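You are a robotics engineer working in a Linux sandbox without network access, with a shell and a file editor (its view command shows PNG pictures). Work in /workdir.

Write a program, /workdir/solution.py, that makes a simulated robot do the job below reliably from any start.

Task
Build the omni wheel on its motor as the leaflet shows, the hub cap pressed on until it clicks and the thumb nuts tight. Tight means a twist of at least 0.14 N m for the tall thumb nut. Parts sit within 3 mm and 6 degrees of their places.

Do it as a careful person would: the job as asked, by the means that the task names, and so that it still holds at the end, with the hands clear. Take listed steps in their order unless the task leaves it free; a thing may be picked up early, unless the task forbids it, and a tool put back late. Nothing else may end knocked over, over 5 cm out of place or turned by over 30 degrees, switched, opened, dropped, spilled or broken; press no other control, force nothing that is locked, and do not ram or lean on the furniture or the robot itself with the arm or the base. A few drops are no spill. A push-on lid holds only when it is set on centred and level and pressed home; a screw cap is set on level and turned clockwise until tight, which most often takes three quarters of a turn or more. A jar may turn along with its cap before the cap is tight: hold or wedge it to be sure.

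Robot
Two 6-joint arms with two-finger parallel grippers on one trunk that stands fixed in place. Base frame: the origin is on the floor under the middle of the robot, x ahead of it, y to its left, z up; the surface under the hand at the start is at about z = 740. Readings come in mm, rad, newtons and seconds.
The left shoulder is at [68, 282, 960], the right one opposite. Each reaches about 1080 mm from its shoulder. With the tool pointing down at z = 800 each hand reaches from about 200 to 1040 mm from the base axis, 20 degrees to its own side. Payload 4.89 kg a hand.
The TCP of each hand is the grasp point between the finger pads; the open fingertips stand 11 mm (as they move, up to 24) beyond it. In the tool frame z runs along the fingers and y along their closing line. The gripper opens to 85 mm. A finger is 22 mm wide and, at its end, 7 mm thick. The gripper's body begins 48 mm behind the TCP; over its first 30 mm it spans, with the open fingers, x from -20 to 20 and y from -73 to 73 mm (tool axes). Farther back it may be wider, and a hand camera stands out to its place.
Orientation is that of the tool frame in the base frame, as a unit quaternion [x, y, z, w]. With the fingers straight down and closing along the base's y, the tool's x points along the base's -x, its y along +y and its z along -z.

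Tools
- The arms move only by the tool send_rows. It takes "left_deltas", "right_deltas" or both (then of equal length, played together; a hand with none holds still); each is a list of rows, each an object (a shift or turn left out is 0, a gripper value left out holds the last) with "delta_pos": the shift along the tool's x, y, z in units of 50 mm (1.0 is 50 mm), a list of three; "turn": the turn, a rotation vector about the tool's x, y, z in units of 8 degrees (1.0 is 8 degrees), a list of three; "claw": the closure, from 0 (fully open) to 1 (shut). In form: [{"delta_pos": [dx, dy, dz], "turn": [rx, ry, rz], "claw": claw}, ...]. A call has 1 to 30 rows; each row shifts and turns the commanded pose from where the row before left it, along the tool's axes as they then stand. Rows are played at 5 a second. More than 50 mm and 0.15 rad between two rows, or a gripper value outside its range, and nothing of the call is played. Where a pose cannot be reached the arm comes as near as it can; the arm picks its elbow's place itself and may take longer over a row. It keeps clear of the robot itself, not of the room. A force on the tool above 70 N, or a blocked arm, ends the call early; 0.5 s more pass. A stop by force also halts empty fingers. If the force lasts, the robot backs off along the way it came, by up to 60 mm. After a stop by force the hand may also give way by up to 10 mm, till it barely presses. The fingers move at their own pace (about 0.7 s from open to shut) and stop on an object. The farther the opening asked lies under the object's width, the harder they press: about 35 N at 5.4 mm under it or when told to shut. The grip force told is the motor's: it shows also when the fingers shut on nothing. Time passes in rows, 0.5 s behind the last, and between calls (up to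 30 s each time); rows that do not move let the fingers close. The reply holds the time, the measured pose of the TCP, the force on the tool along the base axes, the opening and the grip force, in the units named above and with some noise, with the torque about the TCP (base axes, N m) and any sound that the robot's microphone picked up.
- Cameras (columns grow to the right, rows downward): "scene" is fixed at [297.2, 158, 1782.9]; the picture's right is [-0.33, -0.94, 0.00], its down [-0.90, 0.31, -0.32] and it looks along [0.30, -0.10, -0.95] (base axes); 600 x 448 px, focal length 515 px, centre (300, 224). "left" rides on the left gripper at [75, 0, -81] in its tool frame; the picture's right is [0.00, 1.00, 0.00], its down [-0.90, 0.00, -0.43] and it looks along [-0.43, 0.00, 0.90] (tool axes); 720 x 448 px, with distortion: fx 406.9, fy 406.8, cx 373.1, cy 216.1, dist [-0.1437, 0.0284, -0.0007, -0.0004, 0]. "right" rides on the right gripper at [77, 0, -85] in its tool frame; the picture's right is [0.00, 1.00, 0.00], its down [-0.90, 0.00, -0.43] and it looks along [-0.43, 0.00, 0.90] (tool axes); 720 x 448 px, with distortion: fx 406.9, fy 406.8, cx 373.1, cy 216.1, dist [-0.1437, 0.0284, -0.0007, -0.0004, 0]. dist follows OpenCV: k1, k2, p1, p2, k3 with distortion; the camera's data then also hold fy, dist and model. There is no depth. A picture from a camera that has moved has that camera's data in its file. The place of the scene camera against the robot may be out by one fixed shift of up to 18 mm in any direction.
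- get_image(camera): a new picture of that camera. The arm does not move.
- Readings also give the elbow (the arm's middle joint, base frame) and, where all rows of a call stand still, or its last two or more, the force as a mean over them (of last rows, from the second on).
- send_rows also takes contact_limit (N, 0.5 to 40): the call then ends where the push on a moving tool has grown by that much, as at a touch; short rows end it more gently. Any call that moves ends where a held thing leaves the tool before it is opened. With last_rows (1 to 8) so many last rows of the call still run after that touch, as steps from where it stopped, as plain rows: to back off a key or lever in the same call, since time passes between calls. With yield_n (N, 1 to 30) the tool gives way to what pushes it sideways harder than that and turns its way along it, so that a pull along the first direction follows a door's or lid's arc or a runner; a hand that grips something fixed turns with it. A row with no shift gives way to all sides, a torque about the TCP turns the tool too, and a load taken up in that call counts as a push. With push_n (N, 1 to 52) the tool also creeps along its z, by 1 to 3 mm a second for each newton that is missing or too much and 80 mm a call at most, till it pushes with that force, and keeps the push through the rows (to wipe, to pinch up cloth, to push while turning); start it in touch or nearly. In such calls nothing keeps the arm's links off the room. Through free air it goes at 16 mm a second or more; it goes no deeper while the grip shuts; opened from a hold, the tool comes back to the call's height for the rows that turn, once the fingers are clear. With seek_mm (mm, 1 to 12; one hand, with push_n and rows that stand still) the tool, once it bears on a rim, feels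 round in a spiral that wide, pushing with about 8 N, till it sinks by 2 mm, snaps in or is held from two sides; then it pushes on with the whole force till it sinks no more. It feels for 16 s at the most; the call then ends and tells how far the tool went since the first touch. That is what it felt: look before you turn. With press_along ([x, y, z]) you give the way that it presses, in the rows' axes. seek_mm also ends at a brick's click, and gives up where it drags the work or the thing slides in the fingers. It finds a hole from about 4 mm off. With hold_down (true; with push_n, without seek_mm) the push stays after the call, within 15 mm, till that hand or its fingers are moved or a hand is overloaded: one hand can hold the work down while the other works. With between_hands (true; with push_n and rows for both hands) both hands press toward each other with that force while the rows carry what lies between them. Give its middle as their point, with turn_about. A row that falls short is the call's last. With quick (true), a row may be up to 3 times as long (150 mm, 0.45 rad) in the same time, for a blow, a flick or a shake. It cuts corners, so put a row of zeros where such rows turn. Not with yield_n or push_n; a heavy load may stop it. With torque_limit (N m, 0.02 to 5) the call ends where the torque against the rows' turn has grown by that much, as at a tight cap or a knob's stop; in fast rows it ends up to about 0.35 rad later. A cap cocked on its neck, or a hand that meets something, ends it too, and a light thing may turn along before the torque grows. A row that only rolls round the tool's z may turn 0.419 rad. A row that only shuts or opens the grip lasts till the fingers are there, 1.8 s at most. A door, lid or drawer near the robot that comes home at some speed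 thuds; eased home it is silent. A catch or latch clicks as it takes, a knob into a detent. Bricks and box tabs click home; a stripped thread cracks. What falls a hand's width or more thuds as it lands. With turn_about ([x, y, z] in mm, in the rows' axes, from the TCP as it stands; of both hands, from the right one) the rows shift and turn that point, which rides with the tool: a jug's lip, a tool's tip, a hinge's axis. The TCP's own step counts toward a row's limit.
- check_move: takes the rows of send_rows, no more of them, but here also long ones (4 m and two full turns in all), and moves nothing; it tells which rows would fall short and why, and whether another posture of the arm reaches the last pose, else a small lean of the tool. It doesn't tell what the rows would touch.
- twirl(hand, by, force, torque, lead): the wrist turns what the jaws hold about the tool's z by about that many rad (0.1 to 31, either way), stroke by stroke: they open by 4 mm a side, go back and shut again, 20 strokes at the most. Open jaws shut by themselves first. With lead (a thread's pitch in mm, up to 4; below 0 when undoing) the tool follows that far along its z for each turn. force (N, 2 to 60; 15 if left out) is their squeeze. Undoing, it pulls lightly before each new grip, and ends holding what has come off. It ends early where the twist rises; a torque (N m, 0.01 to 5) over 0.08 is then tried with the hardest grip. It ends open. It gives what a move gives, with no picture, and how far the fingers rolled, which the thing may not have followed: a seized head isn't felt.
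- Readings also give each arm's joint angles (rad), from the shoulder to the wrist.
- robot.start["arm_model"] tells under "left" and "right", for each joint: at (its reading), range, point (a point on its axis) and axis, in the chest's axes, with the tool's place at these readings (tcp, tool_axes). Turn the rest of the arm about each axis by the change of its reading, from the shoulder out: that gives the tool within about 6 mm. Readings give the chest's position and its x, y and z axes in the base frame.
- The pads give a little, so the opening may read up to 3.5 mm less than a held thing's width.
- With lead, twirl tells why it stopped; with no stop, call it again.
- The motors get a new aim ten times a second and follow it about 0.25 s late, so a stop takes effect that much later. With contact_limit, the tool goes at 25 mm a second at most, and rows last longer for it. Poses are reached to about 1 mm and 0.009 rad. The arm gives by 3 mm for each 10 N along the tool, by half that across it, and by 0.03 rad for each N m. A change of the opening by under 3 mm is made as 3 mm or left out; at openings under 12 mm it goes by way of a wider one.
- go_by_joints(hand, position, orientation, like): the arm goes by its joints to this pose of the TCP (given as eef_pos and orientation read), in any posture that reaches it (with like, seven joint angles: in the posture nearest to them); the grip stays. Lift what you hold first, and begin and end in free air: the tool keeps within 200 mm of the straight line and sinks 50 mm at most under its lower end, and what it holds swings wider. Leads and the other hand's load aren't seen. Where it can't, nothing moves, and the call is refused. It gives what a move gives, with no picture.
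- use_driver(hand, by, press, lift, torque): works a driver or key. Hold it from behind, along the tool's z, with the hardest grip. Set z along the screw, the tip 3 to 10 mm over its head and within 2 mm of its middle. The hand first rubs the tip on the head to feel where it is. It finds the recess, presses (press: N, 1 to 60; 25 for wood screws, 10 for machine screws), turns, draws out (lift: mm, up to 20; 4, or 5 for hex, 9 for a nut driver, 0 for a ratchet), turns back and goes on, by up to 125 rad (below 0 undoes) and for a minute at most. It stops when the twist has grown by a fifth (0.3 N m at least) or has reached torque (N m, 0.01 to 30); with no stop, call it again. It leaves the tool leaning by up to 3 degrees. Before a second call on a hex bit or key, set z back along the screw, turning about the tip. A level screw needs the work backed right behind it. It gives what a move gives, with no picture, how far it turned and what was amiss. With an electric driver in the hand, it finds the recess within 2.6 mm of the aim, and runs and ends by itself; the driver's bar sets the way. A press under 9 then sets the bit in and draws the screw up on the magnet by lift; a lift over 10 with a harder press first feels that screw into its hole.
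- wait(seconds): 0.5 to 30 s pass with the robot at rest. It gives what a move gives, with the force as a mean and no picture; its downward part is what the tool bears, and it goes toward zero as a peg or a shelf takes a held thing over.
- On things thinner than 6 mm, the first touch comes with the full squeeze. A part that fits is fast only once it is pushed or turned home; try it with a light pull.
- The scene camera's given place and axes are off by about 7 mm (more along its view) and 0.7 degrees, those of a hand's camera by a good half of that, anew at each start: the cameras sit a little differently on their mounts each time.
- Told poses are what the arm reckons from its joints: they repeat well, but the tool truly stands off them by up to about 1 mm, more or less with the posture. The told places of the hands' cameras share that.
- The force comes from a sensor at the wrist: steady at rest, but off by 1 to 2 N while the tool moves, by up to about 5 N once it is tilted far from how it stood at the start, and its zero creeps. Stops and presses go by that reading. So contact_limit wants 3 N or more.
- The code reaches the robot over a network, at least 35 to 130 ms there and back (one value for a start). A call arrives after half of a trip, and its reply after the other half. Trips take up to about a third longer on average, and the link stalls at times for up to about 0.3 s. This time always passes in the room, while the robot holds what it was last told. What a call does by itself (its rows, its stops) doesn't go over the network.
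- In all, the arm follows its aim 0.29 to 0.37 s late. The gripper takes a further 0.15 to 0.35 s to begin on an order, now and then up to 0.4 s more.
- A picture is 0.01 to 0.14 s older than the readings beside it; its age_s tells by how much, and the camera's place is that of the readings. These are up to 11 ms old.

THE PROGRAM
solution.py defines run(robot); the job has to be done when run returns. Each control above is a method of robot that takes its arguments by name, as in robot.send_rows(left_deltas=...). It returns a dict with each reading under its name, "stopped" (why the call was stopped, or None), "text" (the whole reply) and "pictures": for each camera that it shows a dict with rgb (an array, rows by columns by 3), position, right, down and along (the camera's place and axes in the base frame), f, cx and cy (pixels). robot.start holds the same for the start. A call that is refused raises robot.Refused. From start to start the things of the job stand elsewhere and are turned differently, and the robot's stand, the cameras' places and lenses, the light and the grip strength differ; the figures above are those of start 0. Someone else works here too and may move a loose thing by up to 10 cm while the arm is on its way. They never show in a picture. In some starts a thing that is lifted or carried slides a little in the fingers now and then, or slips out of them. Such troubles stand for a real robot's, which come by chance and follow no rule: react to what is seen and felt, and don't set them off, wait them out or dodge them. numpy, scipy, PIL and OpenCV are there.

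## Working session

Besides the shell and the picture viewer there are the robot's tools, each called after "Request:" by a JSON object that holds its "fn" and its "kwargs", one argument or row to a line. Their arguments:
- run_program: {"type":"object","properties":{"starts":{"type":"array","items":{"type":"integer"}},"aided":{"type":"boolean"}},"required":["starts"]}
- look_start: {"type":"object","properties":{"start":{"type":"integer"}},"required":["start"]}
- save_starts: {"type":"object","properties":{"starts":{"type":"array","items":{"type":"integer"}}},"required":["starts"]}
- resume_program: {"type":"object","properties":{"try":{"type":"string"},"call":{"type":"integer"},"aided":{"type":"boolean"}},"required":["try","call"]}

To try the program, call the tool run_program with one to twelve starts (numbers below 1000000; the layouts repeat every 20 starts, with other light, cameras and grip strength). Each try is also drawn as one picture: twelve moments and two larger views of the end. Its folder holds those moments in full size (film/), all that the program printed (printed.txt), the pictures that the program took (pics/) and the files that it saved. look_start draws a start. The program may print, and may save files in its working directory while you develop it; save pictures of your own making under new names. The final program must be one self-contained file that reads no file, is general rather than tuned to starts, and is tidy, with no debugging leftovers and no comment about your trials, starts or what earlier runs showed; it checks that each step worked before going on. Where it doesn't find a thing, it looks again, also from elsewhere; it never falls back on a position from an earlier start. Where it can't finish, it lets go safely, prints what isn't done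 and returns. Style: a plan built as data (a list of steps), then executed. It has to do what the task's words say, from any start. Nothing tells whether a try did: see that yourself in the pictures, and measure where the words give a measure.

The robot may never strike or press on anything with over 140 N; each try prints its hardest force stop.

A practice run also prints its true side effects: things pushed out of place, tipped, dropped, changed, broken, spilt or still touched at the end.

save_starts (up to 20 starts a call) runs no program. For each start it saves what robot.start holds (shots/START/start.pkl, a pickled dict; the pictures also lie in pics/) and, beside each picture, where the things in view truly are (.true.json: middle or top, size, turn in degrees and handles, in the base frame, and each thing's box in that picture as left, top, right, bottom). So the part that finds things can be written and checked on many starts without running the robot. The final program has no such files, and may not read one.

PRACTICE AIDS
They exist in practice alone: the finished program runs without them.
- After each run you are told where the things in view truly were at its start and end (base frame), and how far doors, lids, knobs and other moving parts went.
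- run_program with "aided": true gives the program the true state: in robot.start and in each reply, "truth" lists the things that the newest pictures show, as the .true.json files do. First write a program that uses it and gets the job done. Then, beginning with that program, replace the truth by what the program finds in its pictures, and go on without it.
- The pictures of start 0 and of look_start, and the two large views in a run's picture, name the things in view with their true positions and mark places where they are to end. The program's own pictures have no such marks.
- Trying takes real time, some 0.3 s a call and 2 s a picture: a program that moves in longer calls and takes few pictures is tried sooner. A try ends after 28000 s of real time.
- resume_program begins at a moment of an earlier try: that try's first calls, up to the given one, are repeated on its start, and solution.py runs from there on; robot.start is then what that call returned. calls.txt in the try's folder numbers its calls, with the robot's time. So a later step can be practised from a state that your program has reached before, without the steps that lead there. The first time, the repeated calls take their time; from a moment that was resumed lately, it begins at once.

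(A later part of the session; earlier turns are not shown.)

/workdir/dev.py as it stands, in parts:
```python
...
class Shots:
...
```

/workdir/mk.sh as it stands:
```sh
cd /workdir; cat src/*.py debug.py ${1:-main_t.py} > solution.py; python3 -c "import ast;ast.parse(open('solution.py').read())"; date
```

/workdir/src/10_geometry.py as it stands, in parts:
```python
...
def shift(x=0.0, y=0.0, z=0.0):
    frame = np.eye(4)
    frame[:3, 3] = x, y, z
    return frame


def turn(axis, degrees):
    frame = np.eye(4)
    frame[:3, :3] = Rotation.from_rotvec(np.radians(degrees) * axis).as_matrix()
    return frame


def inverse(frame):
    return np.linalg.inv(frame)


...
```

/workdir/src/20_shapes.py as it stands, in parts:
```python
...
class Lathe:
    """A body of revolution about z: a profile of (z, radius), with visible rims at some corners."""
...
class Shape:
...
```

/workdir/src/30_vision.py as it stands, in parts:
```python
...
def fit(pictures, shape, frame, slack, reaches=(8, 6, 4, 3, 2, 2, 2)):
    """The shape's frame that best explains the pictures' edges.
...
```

View /workdir/tmp/a.png

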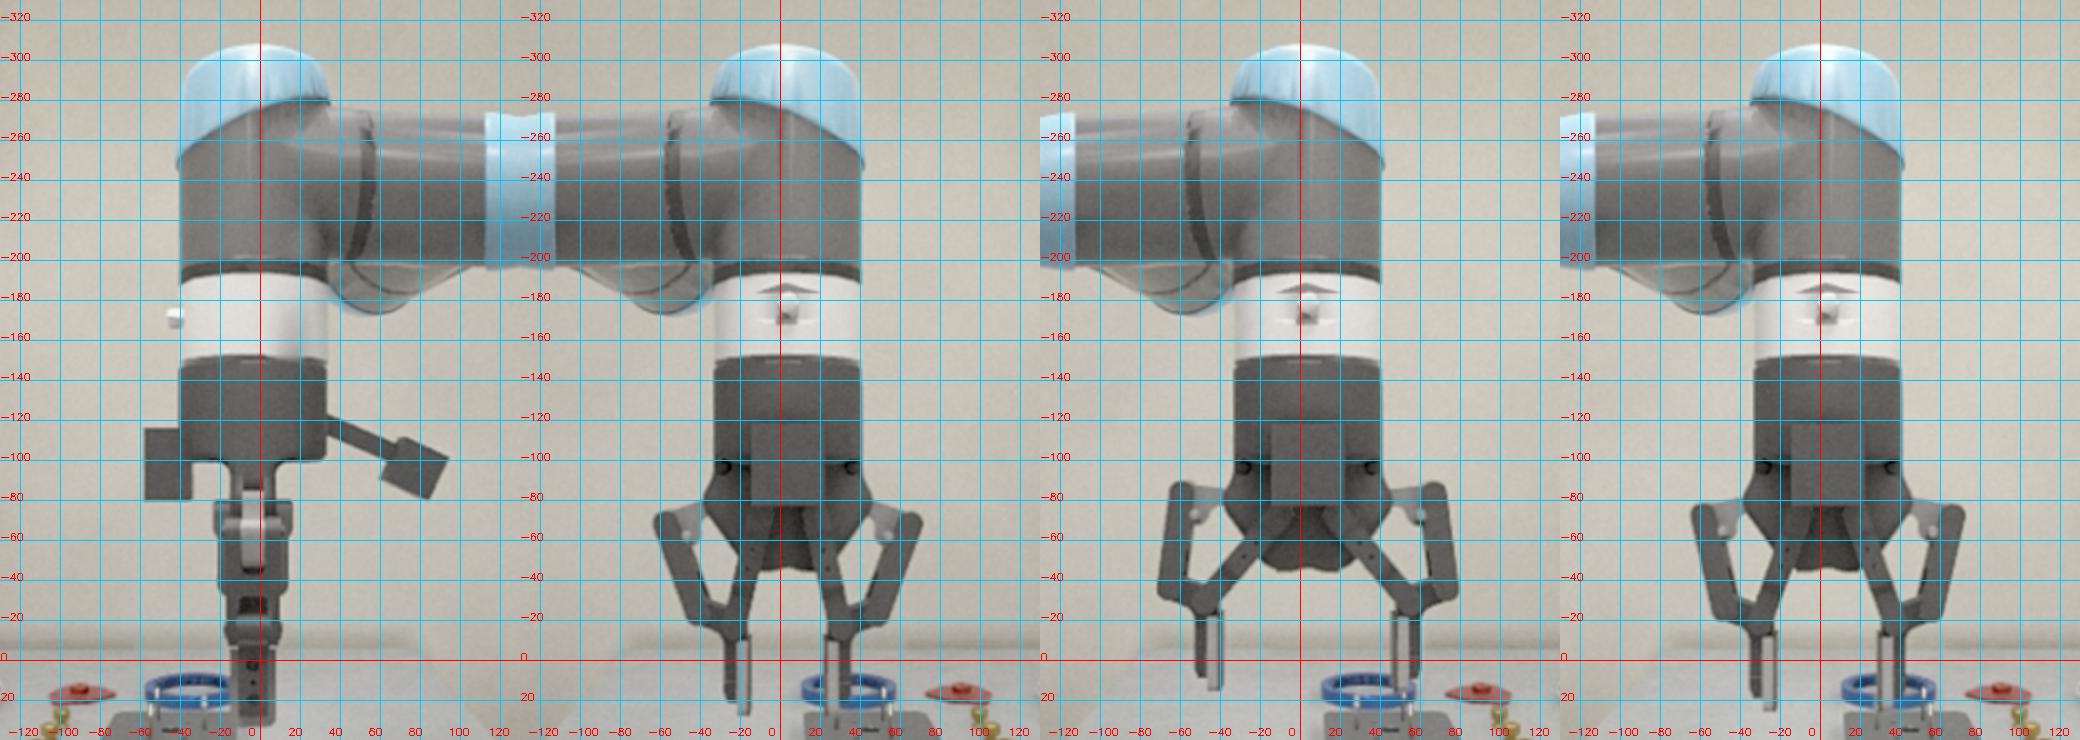

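```bash
cd /workdir && cat > t5.py <<'E'
exec(open('dev.py').read())
d=pickle.load(open('shots/0/start.pkl','rb'))
for k in ('left','right'):
    print(k,{a:np.round(v,2).tolist() for a,v in d['arm_model'][k].items()})
S=Shots('008')
L=open('runs/008_start0/printed.txt').read()
rows=re.findall(r'p(\d+)\] held was \[([^\]]*)\] is \[([^\]]*)\] \[',L)
fb=finger_boxes
def fb2(width):
    b=fb(width); b[0][0][1]=width/2+0.5; b[3][1][1]=-width/2-0.5; return b
for i,a,b in rows:
    p=S[int(i)]; h=np.array(a.split(),float); h[1]=0; h[2]-=0.2
    fr=p.tool@shift(*h)@turn(X,90)
    out=[]
    for f,half,rad in ((fb,18.8,13.05),(fb2,18.8,13.05),(fb2,19,13.0)):
        finger_boxes=f
        R=Shape(Lathe([(half * t, rad - 2.5 * t * t) for t in np.linspace(-1, 1, 9)],[0, 8], spacing=1.2))
        g=fit([p],R,fr,(3,3,3,.3,.3,.3),(4,3,2,2)); out.append((inverse(p.tool)@g)[:3,3]-h)
    print(i,*out)
E
python3 t5.py
```

```text
Traceback (most recent call last):
  File "/workdir/t5.py", line 4, in <module>
    print(k,{a:np.round(v,2).tolist() for a,v in d['arm_model'][k].items()})
               ~~~~~~~~^^^^^
numpy._core._exceptions._UFuncOutputCastingError: Cannot cast ufunc 'multiply' output from dtype('float64') to dtype('bool') with casting rule 'same_kind'
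```

```bash
cd /workdir && wc -l src/*.py *.py mk.sh && cat src/10_geometry.py src/20_shapes.py src/25_parts.py
```

```text
    84 src/10_geometry.py
    85 src/20_shapes.py
    63 src/25_parts.py
   178 src/30_vision.py
   107 src/40_finders.py
   150 src/50_arm.py
   137 src/60_cell.py
   125 src/70_skills.py
    59 base.py
    65 bundle.py
    54 debug.py
    53 dev.py
    22 ex1.py
    44 ex2.py
    21 ex3.py
    27 ex4.py
    47 lib.py
    10 main_d.py
    12 main_t.py
    80 main_x.py
     6 mkres.py
   993 solution.py
     8 t1.py
    12 t2.py
    22 t3.py
    16 t4.py
    19 t5.py
    24 t6.py
    24 t7.py
     1 mk.sh
  2548 total
import functools
import re

import cv2
import numpy as np
from scipy import ndimage, optimize
from scipy.spatial.transform import Rotation

# ---------------------------------------------------------------- frames

X, Y, Z = np.eye(3)


def shift(x=0.0, y=0.0, z=0.0):
    frame = np.eye(4)
    frame[:3, 3] = x, y, z
    return frame


def turn(axis, degrees):
    frame = np.eye(4)
    frame[:3, :3] = Rotation.from_rotvec(np.radians(degrees) * axis).as_matrix()
    return frame


def inverse(frame):
    return np.linalg.inv(frame)


def carry(frame, points):
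    return np.asarray(points, float) @ frame[:3, :3].T + frame[:3, 3]


def nudge(frame, step):
    """The frame moved by step[:3] and turned about its own origin by step[3:], in base axes."""
    moved = frame.copy()
    moved[:3, :3] = Rotation.from_rotvec(step[3:]).as_matrix() @ frame[:3, :3]
    moved[:3, 3] += step[:3]
    return moved


def gap(frame, goal):
    """The step that nudges the frame onto the goal."""
    spin = Rotation.from_matrix(goal[:3, :3] @ frame[:3, :3].T).as_rotvec()
    return np.r_[goal[:3, 3] - frame[:3, 3], spin]


def heading(vector):
    return np.degrees(np.arctan2(vector[1], vector[0]))


def wrap(degrees, period=360.0):
    return (degrees + period / 2) % period - period / 2


def lean(frame):
    """Degrees between the frame's z and straight up."""
    return np.degrees(np.arccos(np.clip(frame[2, 2], -1, 1)))


def upright(x, y, z, yaw=0.0):
    return shift(x, y, z) @ turn(Z, yaw)


def lying(x, y, z, yaw):
    """A frame whose z is level and points along yaw, and whose x points down."""
    return upright(x, y, z, yaw) @ turn(Y, 90)


def polar(radius, degrees, z=0.0):
    angle = np.radians(degrees)
    return np.stack(np.broadcast_arrays(radius * np.cos(angle), radius * np.sin(angle), z), -1)


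def unit(vectors):
    return vectors / np.maximum(np.linalg.norm(vectors, axis=-1, keepdims=True), 1e-9)


def apart(a, b):
    """Level distance between two frames or points."""
    a, b = (np.asarray(v)[:2, 3] if np.ndim(v) == 2 else np.asarray(v)[:2] for v in (a, b))
    return float(np.hypot(*(a - b)))


# ---------------------------------------------------------------- shapes of the parts (mm)

class Lathe:
    """A body of revolution about z: a profile of (z, radius), with visible rims at some corners."""

    def __init__(self, profile, rims, at=(0, 0, 0), sides=True, spacing=2.0):
        self.z, self.r = np.array(profile, float).T
        self.rims, self.at, self.sides, self.spacing = rims, np.array(at, float), sides, spacing

    def edges(self, eye):
        found = [ring(self.r[i], self.at + self.z[i] * Z, self.spacing) for i in self.rims]
        eye = eye - self.at
        for z0, z1, r0, r1 in zip(self.z, self.z[1:], self.r, self.r[1:]):
            if not self.sides or z1 - z0 < 1.5 * self.spacing:
                continue
            slope = (r1 - r0) / (z1 - z0)
            z = np.arange(z0 + self.spacing / 2, z1 - self.spacing / 4, self.spacing)
            cosine = (r0 + slope * (eye[2] - z0)) / max(np.hypot(*eye[:2]), 1e-6)
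            if abs(cosine) < 0.98:
                for side in (-1, 1):
                    angle = heading(eye) + side * np.degrees(np.arccos(cosine))
                    points = self.at + polar(r0 + slope * (z - z0), angle, z)
                    found.append((points, np.tile(unit(polar(slope, angle, 1.0)), (len(z), 1))))
        return found

    def holds(self, points):
        x, y, z = np.moveaxis(points - self.at, -1, 0)
        within = (z > self.z[0] + 0.1) & (z < self.z[-1] - 0.1)
        return within & (np.hypot(x, y) < np.interp(z, self.z, self.r) - 0.2)


class Lines:
    """Edges that are the same from everywhere and hide nothing."""

    def __init__(self, *pieces):
        self.pieces = list(pieces)

    def edges(self, eye):
        return self.pieces

    def holds(self, points):
        return np.zeros(points.shape[:-1], bool)


class Screen:
    """Another part, at its frame, that only hides things."""

    def __init__(self, shape, frame):
        self.body, self.back = shape.members[0], inverse(frame)

    def holds(self, points):
        return self.body.holds(carry(self.back, points))


class Shape:
    def __init__(self, *members, screens=()):
        self.members, self.screens = members, tuple(screens)

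    def behind(self, screens):
        return Shape(*self.members, screens=self.screens + tuple(screens))

    def edges(self, eye):
        """Points and directions of the edges that can be seen from the eye, in the shape's frame."""
        pieces = [piece for member in self.members for piece in member.edges(eye)]
        points, tangents = (np.concatenate(column) for column in zip(*pieces))
        sight = points[:, None] + unit(eye - points)[:, None] * np.arange(0.7, 90, 1.5)[:, None]
        hidden = np.zeros(len(points), bool)
        for body in self.members + self.screens:
            hidden |= body.holds(sight).any(axis=1)
        return points[~hidden], tangents[~hidden]


def ring(radius, centre, spacing=2.0, start=0.0, end=360.0):
    count = max(3, int(np.radians(end - start) * radius / spacing))
    angles = start + (np.arange(count) + 0.5) * (end - start) / count
    return np.asarray(centre, float) + polar(radius, angles), polar(1.0, angles + 90)


def line(a, b, frame=np.eye(4), spacing=2.0):
    a, b = carry(frame, [a, b])
    count = max(1, int(np.linalg.norm(b - a) / spacing) - 1)
    share = (np.arange(count) + 1.0) / (count + 1)
    return a + share[:, None] * (b - a), np.tile(unit(b - a), (count, 1))


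TABLE = 740.0
RIM, POCKET_FLOOR, POCKET_HALF = 73.4, 47.55, 19.95
ROLLER_RING, NOTCH_HALF, NOTCH_END, NOTCH_SINK = 62.0, 3.3, 26.6, 3.5
STUD_RING, HOLE_RADIUS, BORE_RADIUS, BOSS_RADIUS, BOSS_HEIGHT = 35.0, 3.28, 6.23, 18.0, 9.05
FLANGE_TOP, STUD_TOP, SHAFT_TOP = 45.5, 109.8, 119.8
STUD_ANGLES = (0, 120, 240)
ROLLER_RADIUS, ROLLER_HALF, AXLE_RADIUS, AXLE_HALF, RACK_HEIGHT = 13.05, 18.8, 2.7, 25.8, 17.8
CAP_RADIUS, CAP_HEIGHT = 11.9, 13.2
NUT_HALF, HEAD_RADIUS, HEAD_HEIGHT, FOOT_RADIUS = 15.75, 10.65, 10.5, 9.5


def disc_outline(face, first_pocket, notched):
    """A disc's top outline and holes; its x axis points at a stud hole."""
    pieces = [ring(HOLE_RADIUS, polar(STUD_RING, angle, face), 1.0) for angle in STUD_ANGLES]
    pieces.append(ring(BORE_RADIUS, (face + BOSS_HEIGHT) * Z, 1.2))
    mouth = np.degrees(np.arcsin(POCKET_HALF / RIM))
    wall = [(POCKET_FLOOR, POCKET_HALF), (np.sqrt(RIM ** 2 - POCKET_HALF ** 2), POCKET_HALF)]
    if notched:
        near, far = ROLLER_RING - NOTCH_HALF, ROLLER_RING + NOTCH_HALF
        wall[1:1] = [(near, POCKET_HALF), (near, NOTCH_END), (far, NOTCH_END), (far, POCKET_HALF)]
    for angle in first_pocket + 60 * np.arange(6):
        pocket = upright(0, 0, face, angle)
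        pieces.append(ring(RIM, face * Z, 2.5, angle + mouth + 1, angle + 59 - mouth))
        pieces.append(line((POCKET_FLOOR, -POCKET_HALF, 0), (POCKET_FLOOR, POCKET_HALF, 0), pocket, 2.5))
        pieces += [line((a[0], side * a[1], 0), (b[0], side * b[1], 0), pocket)
                   for a, b in zip(wall, wall[1:]) for side in (-1, 1)]
    return Lines(*pieces)


class Disc:
    """One of the wheel's discs: its thickness, its height on the motor and where its pockets lie."""

    def __init__(self, colour, face, level, first_pocket, notched):
        self.name, self.colour, self.face, self.level = colour + " disc", colour, face, level
        self.first_pocket = first_pocket
        self.shape = Shape(disc_outline(face, first_pocket, notched),
                           Lathe([(face, BOSS_RADIUS), (face + BOSS_HEIGHT, BOSS_RADIUS)], [], sides=False))

    def seat(self, pocket):
        """A seated roller's frame in the disc's frame."""
        return turn(Z, self.first_pocket + 60 * pocket) @ lying(ROLLER_RING, 0, self.face - NOTCH_SINK, 90)


GREEN = Disc("green", 17.1, FLANGE_TOP, 30, True)
WHITE = Disc("white", 27.2, GREEN.level + GREEN.face, 0, True)
BLUE = Disc("blue", 11.8, WHITE.level + WHITE.face, 0, False)

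SHAFT = Lathe([(FLANGE_TOP, 5.95), (SHAFT_TOP - 1.5, 5.95), (SHAFT_TOP, 5.0)], [2])
STUDS = [Lathe([(FLANGE_TOP, 2.85), (STUD_TOP, 2.85)], [1], polar(STUD_RING, angle)) for angle in STUD_ANGLES]
MOTOR_BODY = Lathe([(10, 44), (38, 44), (38.01, 41.7), (FLANGE_TOP, 41.7)], [3], sides=False)
MOTOR = Shape(Lines(*[line((62, -58, 9), (62, 58, 9), turn(Z, angle), 3) for angle in (0, 90, 180, 270)]),
              Lines(*[ring(3.8, polar(50 * np.sqrt(2), angle, 15.5), 1.2) for angle in (45, 135, 225, 315)]),
              MOTOR_BODY, SHAFT)
ROTOR = Shape(*STUDS, screens=[SHAFT])

ROLLER = Shape(Lathe([(ROLLER_HALF * t, ROLLER_RADIUS - 2.5 * t * t) for t in np.linspace(-1, 1, 9)],
                     [0, 8], spacing=1.2))
CAP = Shape(Lathe([(0, CAP_RADIUS), (CAP_HEIGHT - 2, CAP_RADIUS), (CAP_HEIGHT, 10.0)], [0, 2], spacing=1.2))
NUT = Shape(Lathe([(-NUT_HALF, FOOT_RADIUS), (2.6 - NUT_HALF, FOOT_RADIUS), (2.61 - NUT_HALF, 6.35),
                   (NUT_HALF - HEAD_HEIGHT - 0.01, 6.35), (NUT_HALF - HEAD_HEIGHT, HEAD_RADIUS),
                   (NUT_HALF, HEAD_RADIUS)], [0, 1, 4, 5], spacing=1.2))
```

```bash
cd /workdir && cat src/30_vision.py src/40_finders.py
```

```text
# ---------------------------------------------------------------- pictures and fitting

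class Picture:
    """A picture with its camera's frame; a hand's picture also knows where its fingers are."""

    def __init__(self, data, tool=None, width=None, mount=np.eye(4)):
        self.rgb = np.asarray(data["rgb"], np.float32)
        self.soft = cv2.GaussianBlur(self.rgb, (0, 0), 0.7)
        self.focal = np.array([data["f"], data.get("fy", data["f"])], float)
        self.centre = np.array([data["cx"], data["cy"]], float)
        self.dist = np.array(data.get("dist", np.zeros(5)), float)
        self.told = camera_frame(data)
        self.frame = self.told @ mount
        self.tool, self.width = tool, width

    @property
    def eye(self):
        return self.frame[:3, 3]

    def grain(self):
        """The doubled direction of each sharp edge, as a complex number of size one at the most."""
        across, down = (cv2.Sobel(self.soft, cv2.CV_32F, *order, scale=1 / 8) for order in ((1, 0), (0, 1)))
        doubled = ((across + 1j * down) ** 2).mean(-1)
        size = np.sqrt(np.abs(doubled)) + 1e-3
        sharp = np.maximum(size - 0.8 * cv2.GaussianBlur(size, (0, 0), 2.0), 0)
        return ndimage.gaussian_filter(doubled / size ** 2 * sharp / (sharp + 1.0), 0.6)

    def project(self, points):
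        local = (np.asarray(points, float) - self.eye) @ self.frame[:3, :3]
        depth = np.maximum(local[..., 2], 1.0)
        x, y = (np.clip(local[..., i] / depth, -1.6, 1.6) for i in (0, 1))
        k1, k2, p1, p2, k3 = self.dist
        r2 = x * x + y * y
        scale = 1 + r2 * (k1 + r2 * (k2 + r2 * k3))
        u = x * scale + 2 * p1 * x * y + p2 * (r2 + 2 * x * x)
        v = y * scale + 2 * p2 * x * y + p1 * (r2 + 2 * y * y)
        return np.stack([u, v], -1) * self.focal + self.centre

    def sample(self, pixels, image=None):
        pixels = np.asarray(pixels, np.float32)
        image = self.soft if image is None else image
        return cv2.remap(image, pixels[..., 0], pixels[..., 1], cv2.INTER_CUBIC,
                         borderMode=cv2.BORDER_REPLICATE)

    def table_colour(self):
        """The middling colour of the picture's light, nearly grey parts."""
        pixels = self.soft[::6, ::6].reshape(-1, 3)
        pixels = pixels[np.ptp(pixels, axis=1) <= 0.25 * pixels.max(axis=1)]
        if len(pixels) < 100:
            return np.full(3, 150.0)
        brightness = pixels.mean(axis=1)
        return np.median(pixels[brightness > 0.6 * np.percentile(brightness, 85)], axis=0)

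    def shows(self, points, margin=4):
        """Which points lie in the picture and are not behind a finger."""
        pixels = self.project(points)
        inside = ((pixels > margin) & (pixels < np.array(self.rgb.shape[1::-1]) - 1 - margin)).all(-1)
        if self.tool is None:
            return inside
        into_tool = inverse(self.tool)
        eye = carry(into_tool, self.eye)
        way = carry(into_tool, points) - eye
        way = np.where(np.abs(way) < 1e-6, 1e-6, way)
        for low, high in finger_boxes(self.width):
            a, b = (low - eye) / way, (high - eye) / way
            enter, leave = np.minimum(a, b).max(-1), np.maximum(a, b).min(-1)
            inside &= ~((enter < leave) & (enter < 1) & (leave > 0))
        return inside


def camera_frame(data):
    frame = np.eye(4)
    axes = np.array([data["right"], data["down"], data["along"]], float).T
    frame[:3, :3] = Rotation.from_matrix(axes).as_matrix()
    frame[:3, 3] = data["position"]
    return frame


def fingertip(width):
    """How far the fingertips stand beyond the TCP at this opening."""
    return np.sqrt(57.5 ** 2 - (width / 2 - 5.5) ** 2) - 33.0


def finger_boxes(width):
    tip, half = fingertip(width), width / 2
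    boxes = [((-12.5, half - 1.2, tip - 40), (12.5, half + 9, tip + 1.2)),
             ((-15.0, half + 5, tip - 45), (15.0, half + 22, tip - 10)),
             ((-21.0, min(half, 12), -90), (21.0, 76, tip - 40))]
    mirrored = [((a[0], -b[1], a[2]), (b[0], -a[1], b[2])) for a, b in boxes]
    return [(np.array(a), np.array(b)) for a, b in boxes + mirrored]


def seen_edges(picture, shape, frame):
    """The shape's edge points in view, their pixels, the pixels' change per mm, and the edges' directions."""
    points, tangents = shape.edges(carry(inverse(frame), picture.eye))
    points, tangents = carry(frame, points), tangents @ frame[:3, :3].T
    seen = picture.shows(points)
    points, tangents = points[seen], tangents[seen]
    pixels = picture.project(points)
    slopes = np.stack([picture.project(points + 0.1 * axis) - pixels for axis in (X, Y, Z)], -1) / 0.1
    return points, pixels, slopes, unit(np.einsum("nij,nj->ni", slopes, tangents))


def slide(picture, shape, frame, reach, axes=(X, Y)):
    """Slides the shape by up to reach mm along two axes to where its edges match best; gives the merit too."""
    _, pixels, slopes, along = seen_edges(picture, shape, frame)
    if len(pixels) < 30:
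        return 0.0, frame
    plane = np.transpose(axes)
    scale = slopes.mean(0) @ plane
    span = int(min(reach * np.abs(scale).max(), 60)) + 1
    grain = np.pad(picture.grain, span)
    wanted = -(along[:, 0] - 1j * along[:, 1]) ** 2
    merit = sum((grain[v:v + 2 * span + 1, u:u + 2 * span + 1] * way).real
                for (u, v), way in zip(np.round(pixels).astype(int), wanted)) / len(pixels)
    down, across = np.unravel_index(merit.argmax(), merit.shape)
    return merit.max(), shift(*plane @ np.linalg.solve(scale, [across - span, down - span])) @ frame


def measure_edges(picture, shape, frame, reach):
    """Looks across each visible edge of the shape for the nearest strong step in the picture.

    Gives the edge points, the change of their offset per mm of shift, the offsets of the steps
    (pixels) and the strength of each step.
    """
    points, pixels, slopes, along = seen_edges(picture, shape, frame)
    if not len(points):
        return points, points, np.zeros(0), np.zeros(0)
    across = along[:, ::-1] * [-1, 1]
    offsets = np.arange(-reach - 1, reach + 1.01, 0.5)
    track = pixels[:, None] + offsets[:, None] * across[:, None]
    profile = sum(picture.sample(track + side * along[:, None]) for side in (-1.2, 0, 1.2)) / 3
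    step = np.linalg.norm(profile[:, 2:] - profile[:, :-2], axis=-1) / np.sqrt(3)
    offsets = offsets[1:-1]
    peak = (step[:, 1:-1] >= step[:, :-2]) & (step[:, 1:-1] > step[:, 2:])
    merit = np.sqrt(step[:, 1:-1]) * peak * np.exp(-0.5 * (offsets[1:-1] / reach) ** 2)
    best, rows = merit.argmax(axis=1) + 1, np.arange(len(points))
    before, top, after = (step[rows, best + i] for i in (-1, 0, 1))
    fine = 0.25 * (after - before) / np.maximum(2 * top - before - after, 1e-6)
    strength = np.where(peak.any(axis=1), top, 0.0)
    return points, np.einsum("ni,nij->nj", across, slopes), offsets[best] + np.clip(fine, -0.5, 0.5), strength


def edge_weights(offset, strength, reach):
    return np.clip((strength - 1.5) / 5, 0, 1) / (1 + (offset / max(0.45, reach / 4)) ** 2) ** 2


def agreement(pictures, shape, frame, near=1.0):
    """The share of the shape's visible edges that the pictures bear out to within near pixels."""
    marks = [measure_edges(picture, shape, frame, 1.5 + near)[2:] for picture in pictures]
    offset, strength = (np.concatenate(column) for column in zip(*marks))
    return np.sum((np.abs(offset) < near) & (strength > 2.5)) / max(len(offset), 40)


def fit(pictures, shape, frame, slack, reaches=(8, 6, 4, 3, 2, 2, 2)):
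    """The shape's frame that best explains the pictures' edges.

    slack tells how far it may stray from the given frame: x, y, z in mm and about them in degrees.
    """
    start = frame
    stiffness = np.diag(1 / (np.asarray(slack, float) * np.repeat([1, np.radians(1)], 3)) ** 2)
    for reach in reaches:
        rows, offsets, strengths = [], [], []
        for picture in pictures:
            points, slope, offset, strength = measure_edges(picture, shape, frame, reach)
            rows.append(np.c_[slope, np.cross(points - frame[:3, 3], slope)])
            offsets.append(offset)
            strengths.append(strength)
        rows, offset, strength = (np.concatenate(column) for column in (rows, offsets, strengths))
        step = np.zeros(6)
        for loose in (2, 1, 1):
            weighted = rows.T * edge_weights(offset - rows @ step, strength, reach * loose)
            step = np.linalg.solve(weighted @ rows + stiffness, weighted @ offset + stiffness @ gap(frame, start))
        frame = nudge(frame, step)
    return frame


# ---------------------------------------------------------------- rough finding

WORK_AREA = (230, 960, -560, 680)
HUES = {"orange": (17, 14, 0.55), "yellow": (47, 11, 0.5), "green": (140, 35, 0.3), "blue": (220, 16, 0.38)}


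class Overhead:
    """What a picture shows of a level plane, at 1 mm a cell, with the table's colour taken out."""

    def __init__(self, picture, window, z):
        self.corner = np.array([window[0], window[2]], float)
        x, y = np.meshgrid(np.arange(*window[:2]), np.arange(*window[2:]), indexing="ij")
        points = np.stack([x, y, np.full(x.shape, z)], -1)
        shown = picture.shows(points[::3, ::3], margin=1)
        self.valid = shown.repeat(3, 0).repeat(3, 1)[:x.shape[0], :x.shape[1]]
        self.rgb = np.maximum(picture.sample(picture.project(points)), 1) / picture.table_colour()
        self.grey = self.rgb.mean(-1)

    def coloured(self, colour):
        hue, saturation, value = np.moveaxis(cv2.cvtColor(self.rgb.astype(np.float32), cv2.COLOR_RGB2HSV), -1, 0)
        if colour == "white":
            return self.valid & (saturation < 0.25) & (value > 0.7)
        middle, spread, least = HUES[colour]
        return self.valid & (np.abs(wrap(hue - middle)) < spread) & (saturation > least) & (value > 0.15)

    def place(self, cell):
        return self.corner + cell


def window_about(point, reach):
    x, y = np.round(point[:2])
    return x - reach, x + reach, y - reach, y + reach


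def ring_mean(image, inner, outer):
    distance = np.hypot(*np.mgrid[-outer:outer + 1, -outer:outer + 1])
    kernel = ((distance >= inner) & (distance <= outer)).astype(np.float32)
    return cv2.filter2D(image.astype(np.float32), -1, kernel / kernel.sum(), borderType=cv2.BORDER_REPLICATE)


def peaks(score, least, spacing, count):
    cells = np.argwhere((score == ndimage.maximum_filter(score, 2 * spacing + 1)) & (score > least))
    chosen = []
    for cell in sorted(cells, key=lambda cell: -score[tuple(cell)]):
        if len(chosen) < count and all(np.hypot(*(cell - other)) > spacing for other in chosen):
            chosen.append(cell)
    return chosen


def blobs(view, colour, smallest, largest):
    """Middle and long direction of each patch of that colour and about that area."""
    mask = cv2.morphologyEx(view.coloured(colour).astype(np.uint8), cv2.MORPH_OPEN, np.ones((3, 3), np.uint8))
    labels, _ = ndimage.label(mask)
    for index, box in enumerate(ndimage.find_objects(labels), 1):
        cells = np.argwhere(labels[box] == index) + [box[0].start, box[1].start]
        if smallest < len(cells) < largest:
            yield view.place(cells.mean(0)), heading(np.linalg.eigh(np.cov(cells.T))[1][:, 1])


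def spot_motor(picture, window):
    """A bright round flange in a dark surround."""
    view = Overhead(picture, window, TABLE + FLANGE_TOP)
    score = ring_mean(view.valid & (view.grey > 0.6), 8, 39) ** 2 * ring_mean(view.valid & (view.grey < 0.55), 44, 52)
    return [[upright(*view.place(cell), TABLE, yaw) for yaw in range(-45, 45, 5)] for cell in peaks(score, 0.25, 50, 3)]


def spot_disc(disc, picture, window, floor=TABLE):
    """A dark bore and three dark holes in a face of the disc's colour."""
    face = Overhead(picture, window, floor + disc.face)
    boss = Overhead(picture, window, floor + disc.face + BOSS_HEIGHT)
    bores = ring_mean(np.log(boss.grey), 8, 13) - ring_mean(np.log(boss.grey), 0, 4)
    bores *= boss.valid & (ring_mean(face.coloured(disc.colour), 16, 44) > 0.55)
    holes = (ring_mean(np.log(face.grey), 5, 8) - ring_mean(np.log(face.grey), 0, 2)) * face.valid
    holes = ndimage.maximum_filter(np.clip(holes, 0, 0.6), 3)
    yaws, found = np.arange(-60, 60), []
    for cell in peaks(bores, 0.25, 10, 12):
        at = cell + polar(STUD_RING, yaws[:, None] + STUD_ANGLES)[..., :2]
        darkness = np.sqrt(ndimage.map_coordinates(holes, np.moveaxis(at, -1, 0), order=1)).sum(1)
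        yaw = yaws[ndimage.gaussian_filter1d(darkness, 2, mode="wrap").argmax()]
        found.append((darkness.max() * min(bores[tuple(cell)], 1.0), upright(*face.place(cell), floor, yaw)))
    return [[frame] for _, frame in sorted(found, key=lambda entry: -entry[0])[:3]]


def spot_rollers(picture, window, height=TABLE + RACK_HEIGHT):
    view = Overhead(picture, window, height)
    return [[lying(*middle, height, yaw + extra) for extra in (0, -12, 12, -25, 25)]
            for middle, yaw in blobs(view, "orange", 450, 3500)]


def spot_cap(picture, window):
    view = Overhead(picture, window, TABLE + CAP_HEIGHT / 2)
    return [[upright(*middle, TABLE)] for middle, _ in blobs(view, "yellow", 280, 1500)]


def spot_nuts(picture, window):
    """Small colourless patches with much detail on an otherwise plain table."""
    view = Overhead(picture, window, TABLE + HEAD_RADIUS)
    tone = np.log(view.grey)
    detail = np.abs(cv2.GaussianBlur(tone, (0, 0), 1.0) - cv2.GaussianBlur(tone, (0, 0), 3.0))
    dark = cv2.morphologyEx((view.grey < 0.5).astype(np.uint8), cv2.MORPH_OPEN, np.ones((11, 11), np.uint8))
    gaudy = ndimage.binary_opening(np.ptp(view.rgb, axis=-1) > 0.3 * view.rgb.max(-1), iterations=2)
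    plain = ~ndimage.binary_dilation(dark | gaudy | ~view.valid, iterations=7)
    detail = np.minimum(detail, 0.08) * plain
    score = ring_mean(detail, 0, 15) - 1.5 * ring_mean(detail, 24, 34)
    return [view.place(cell) for cell in peaks(score * (ring_mean(plain, 0, 10) > 0.7), 0.012, 22, 10)]
```

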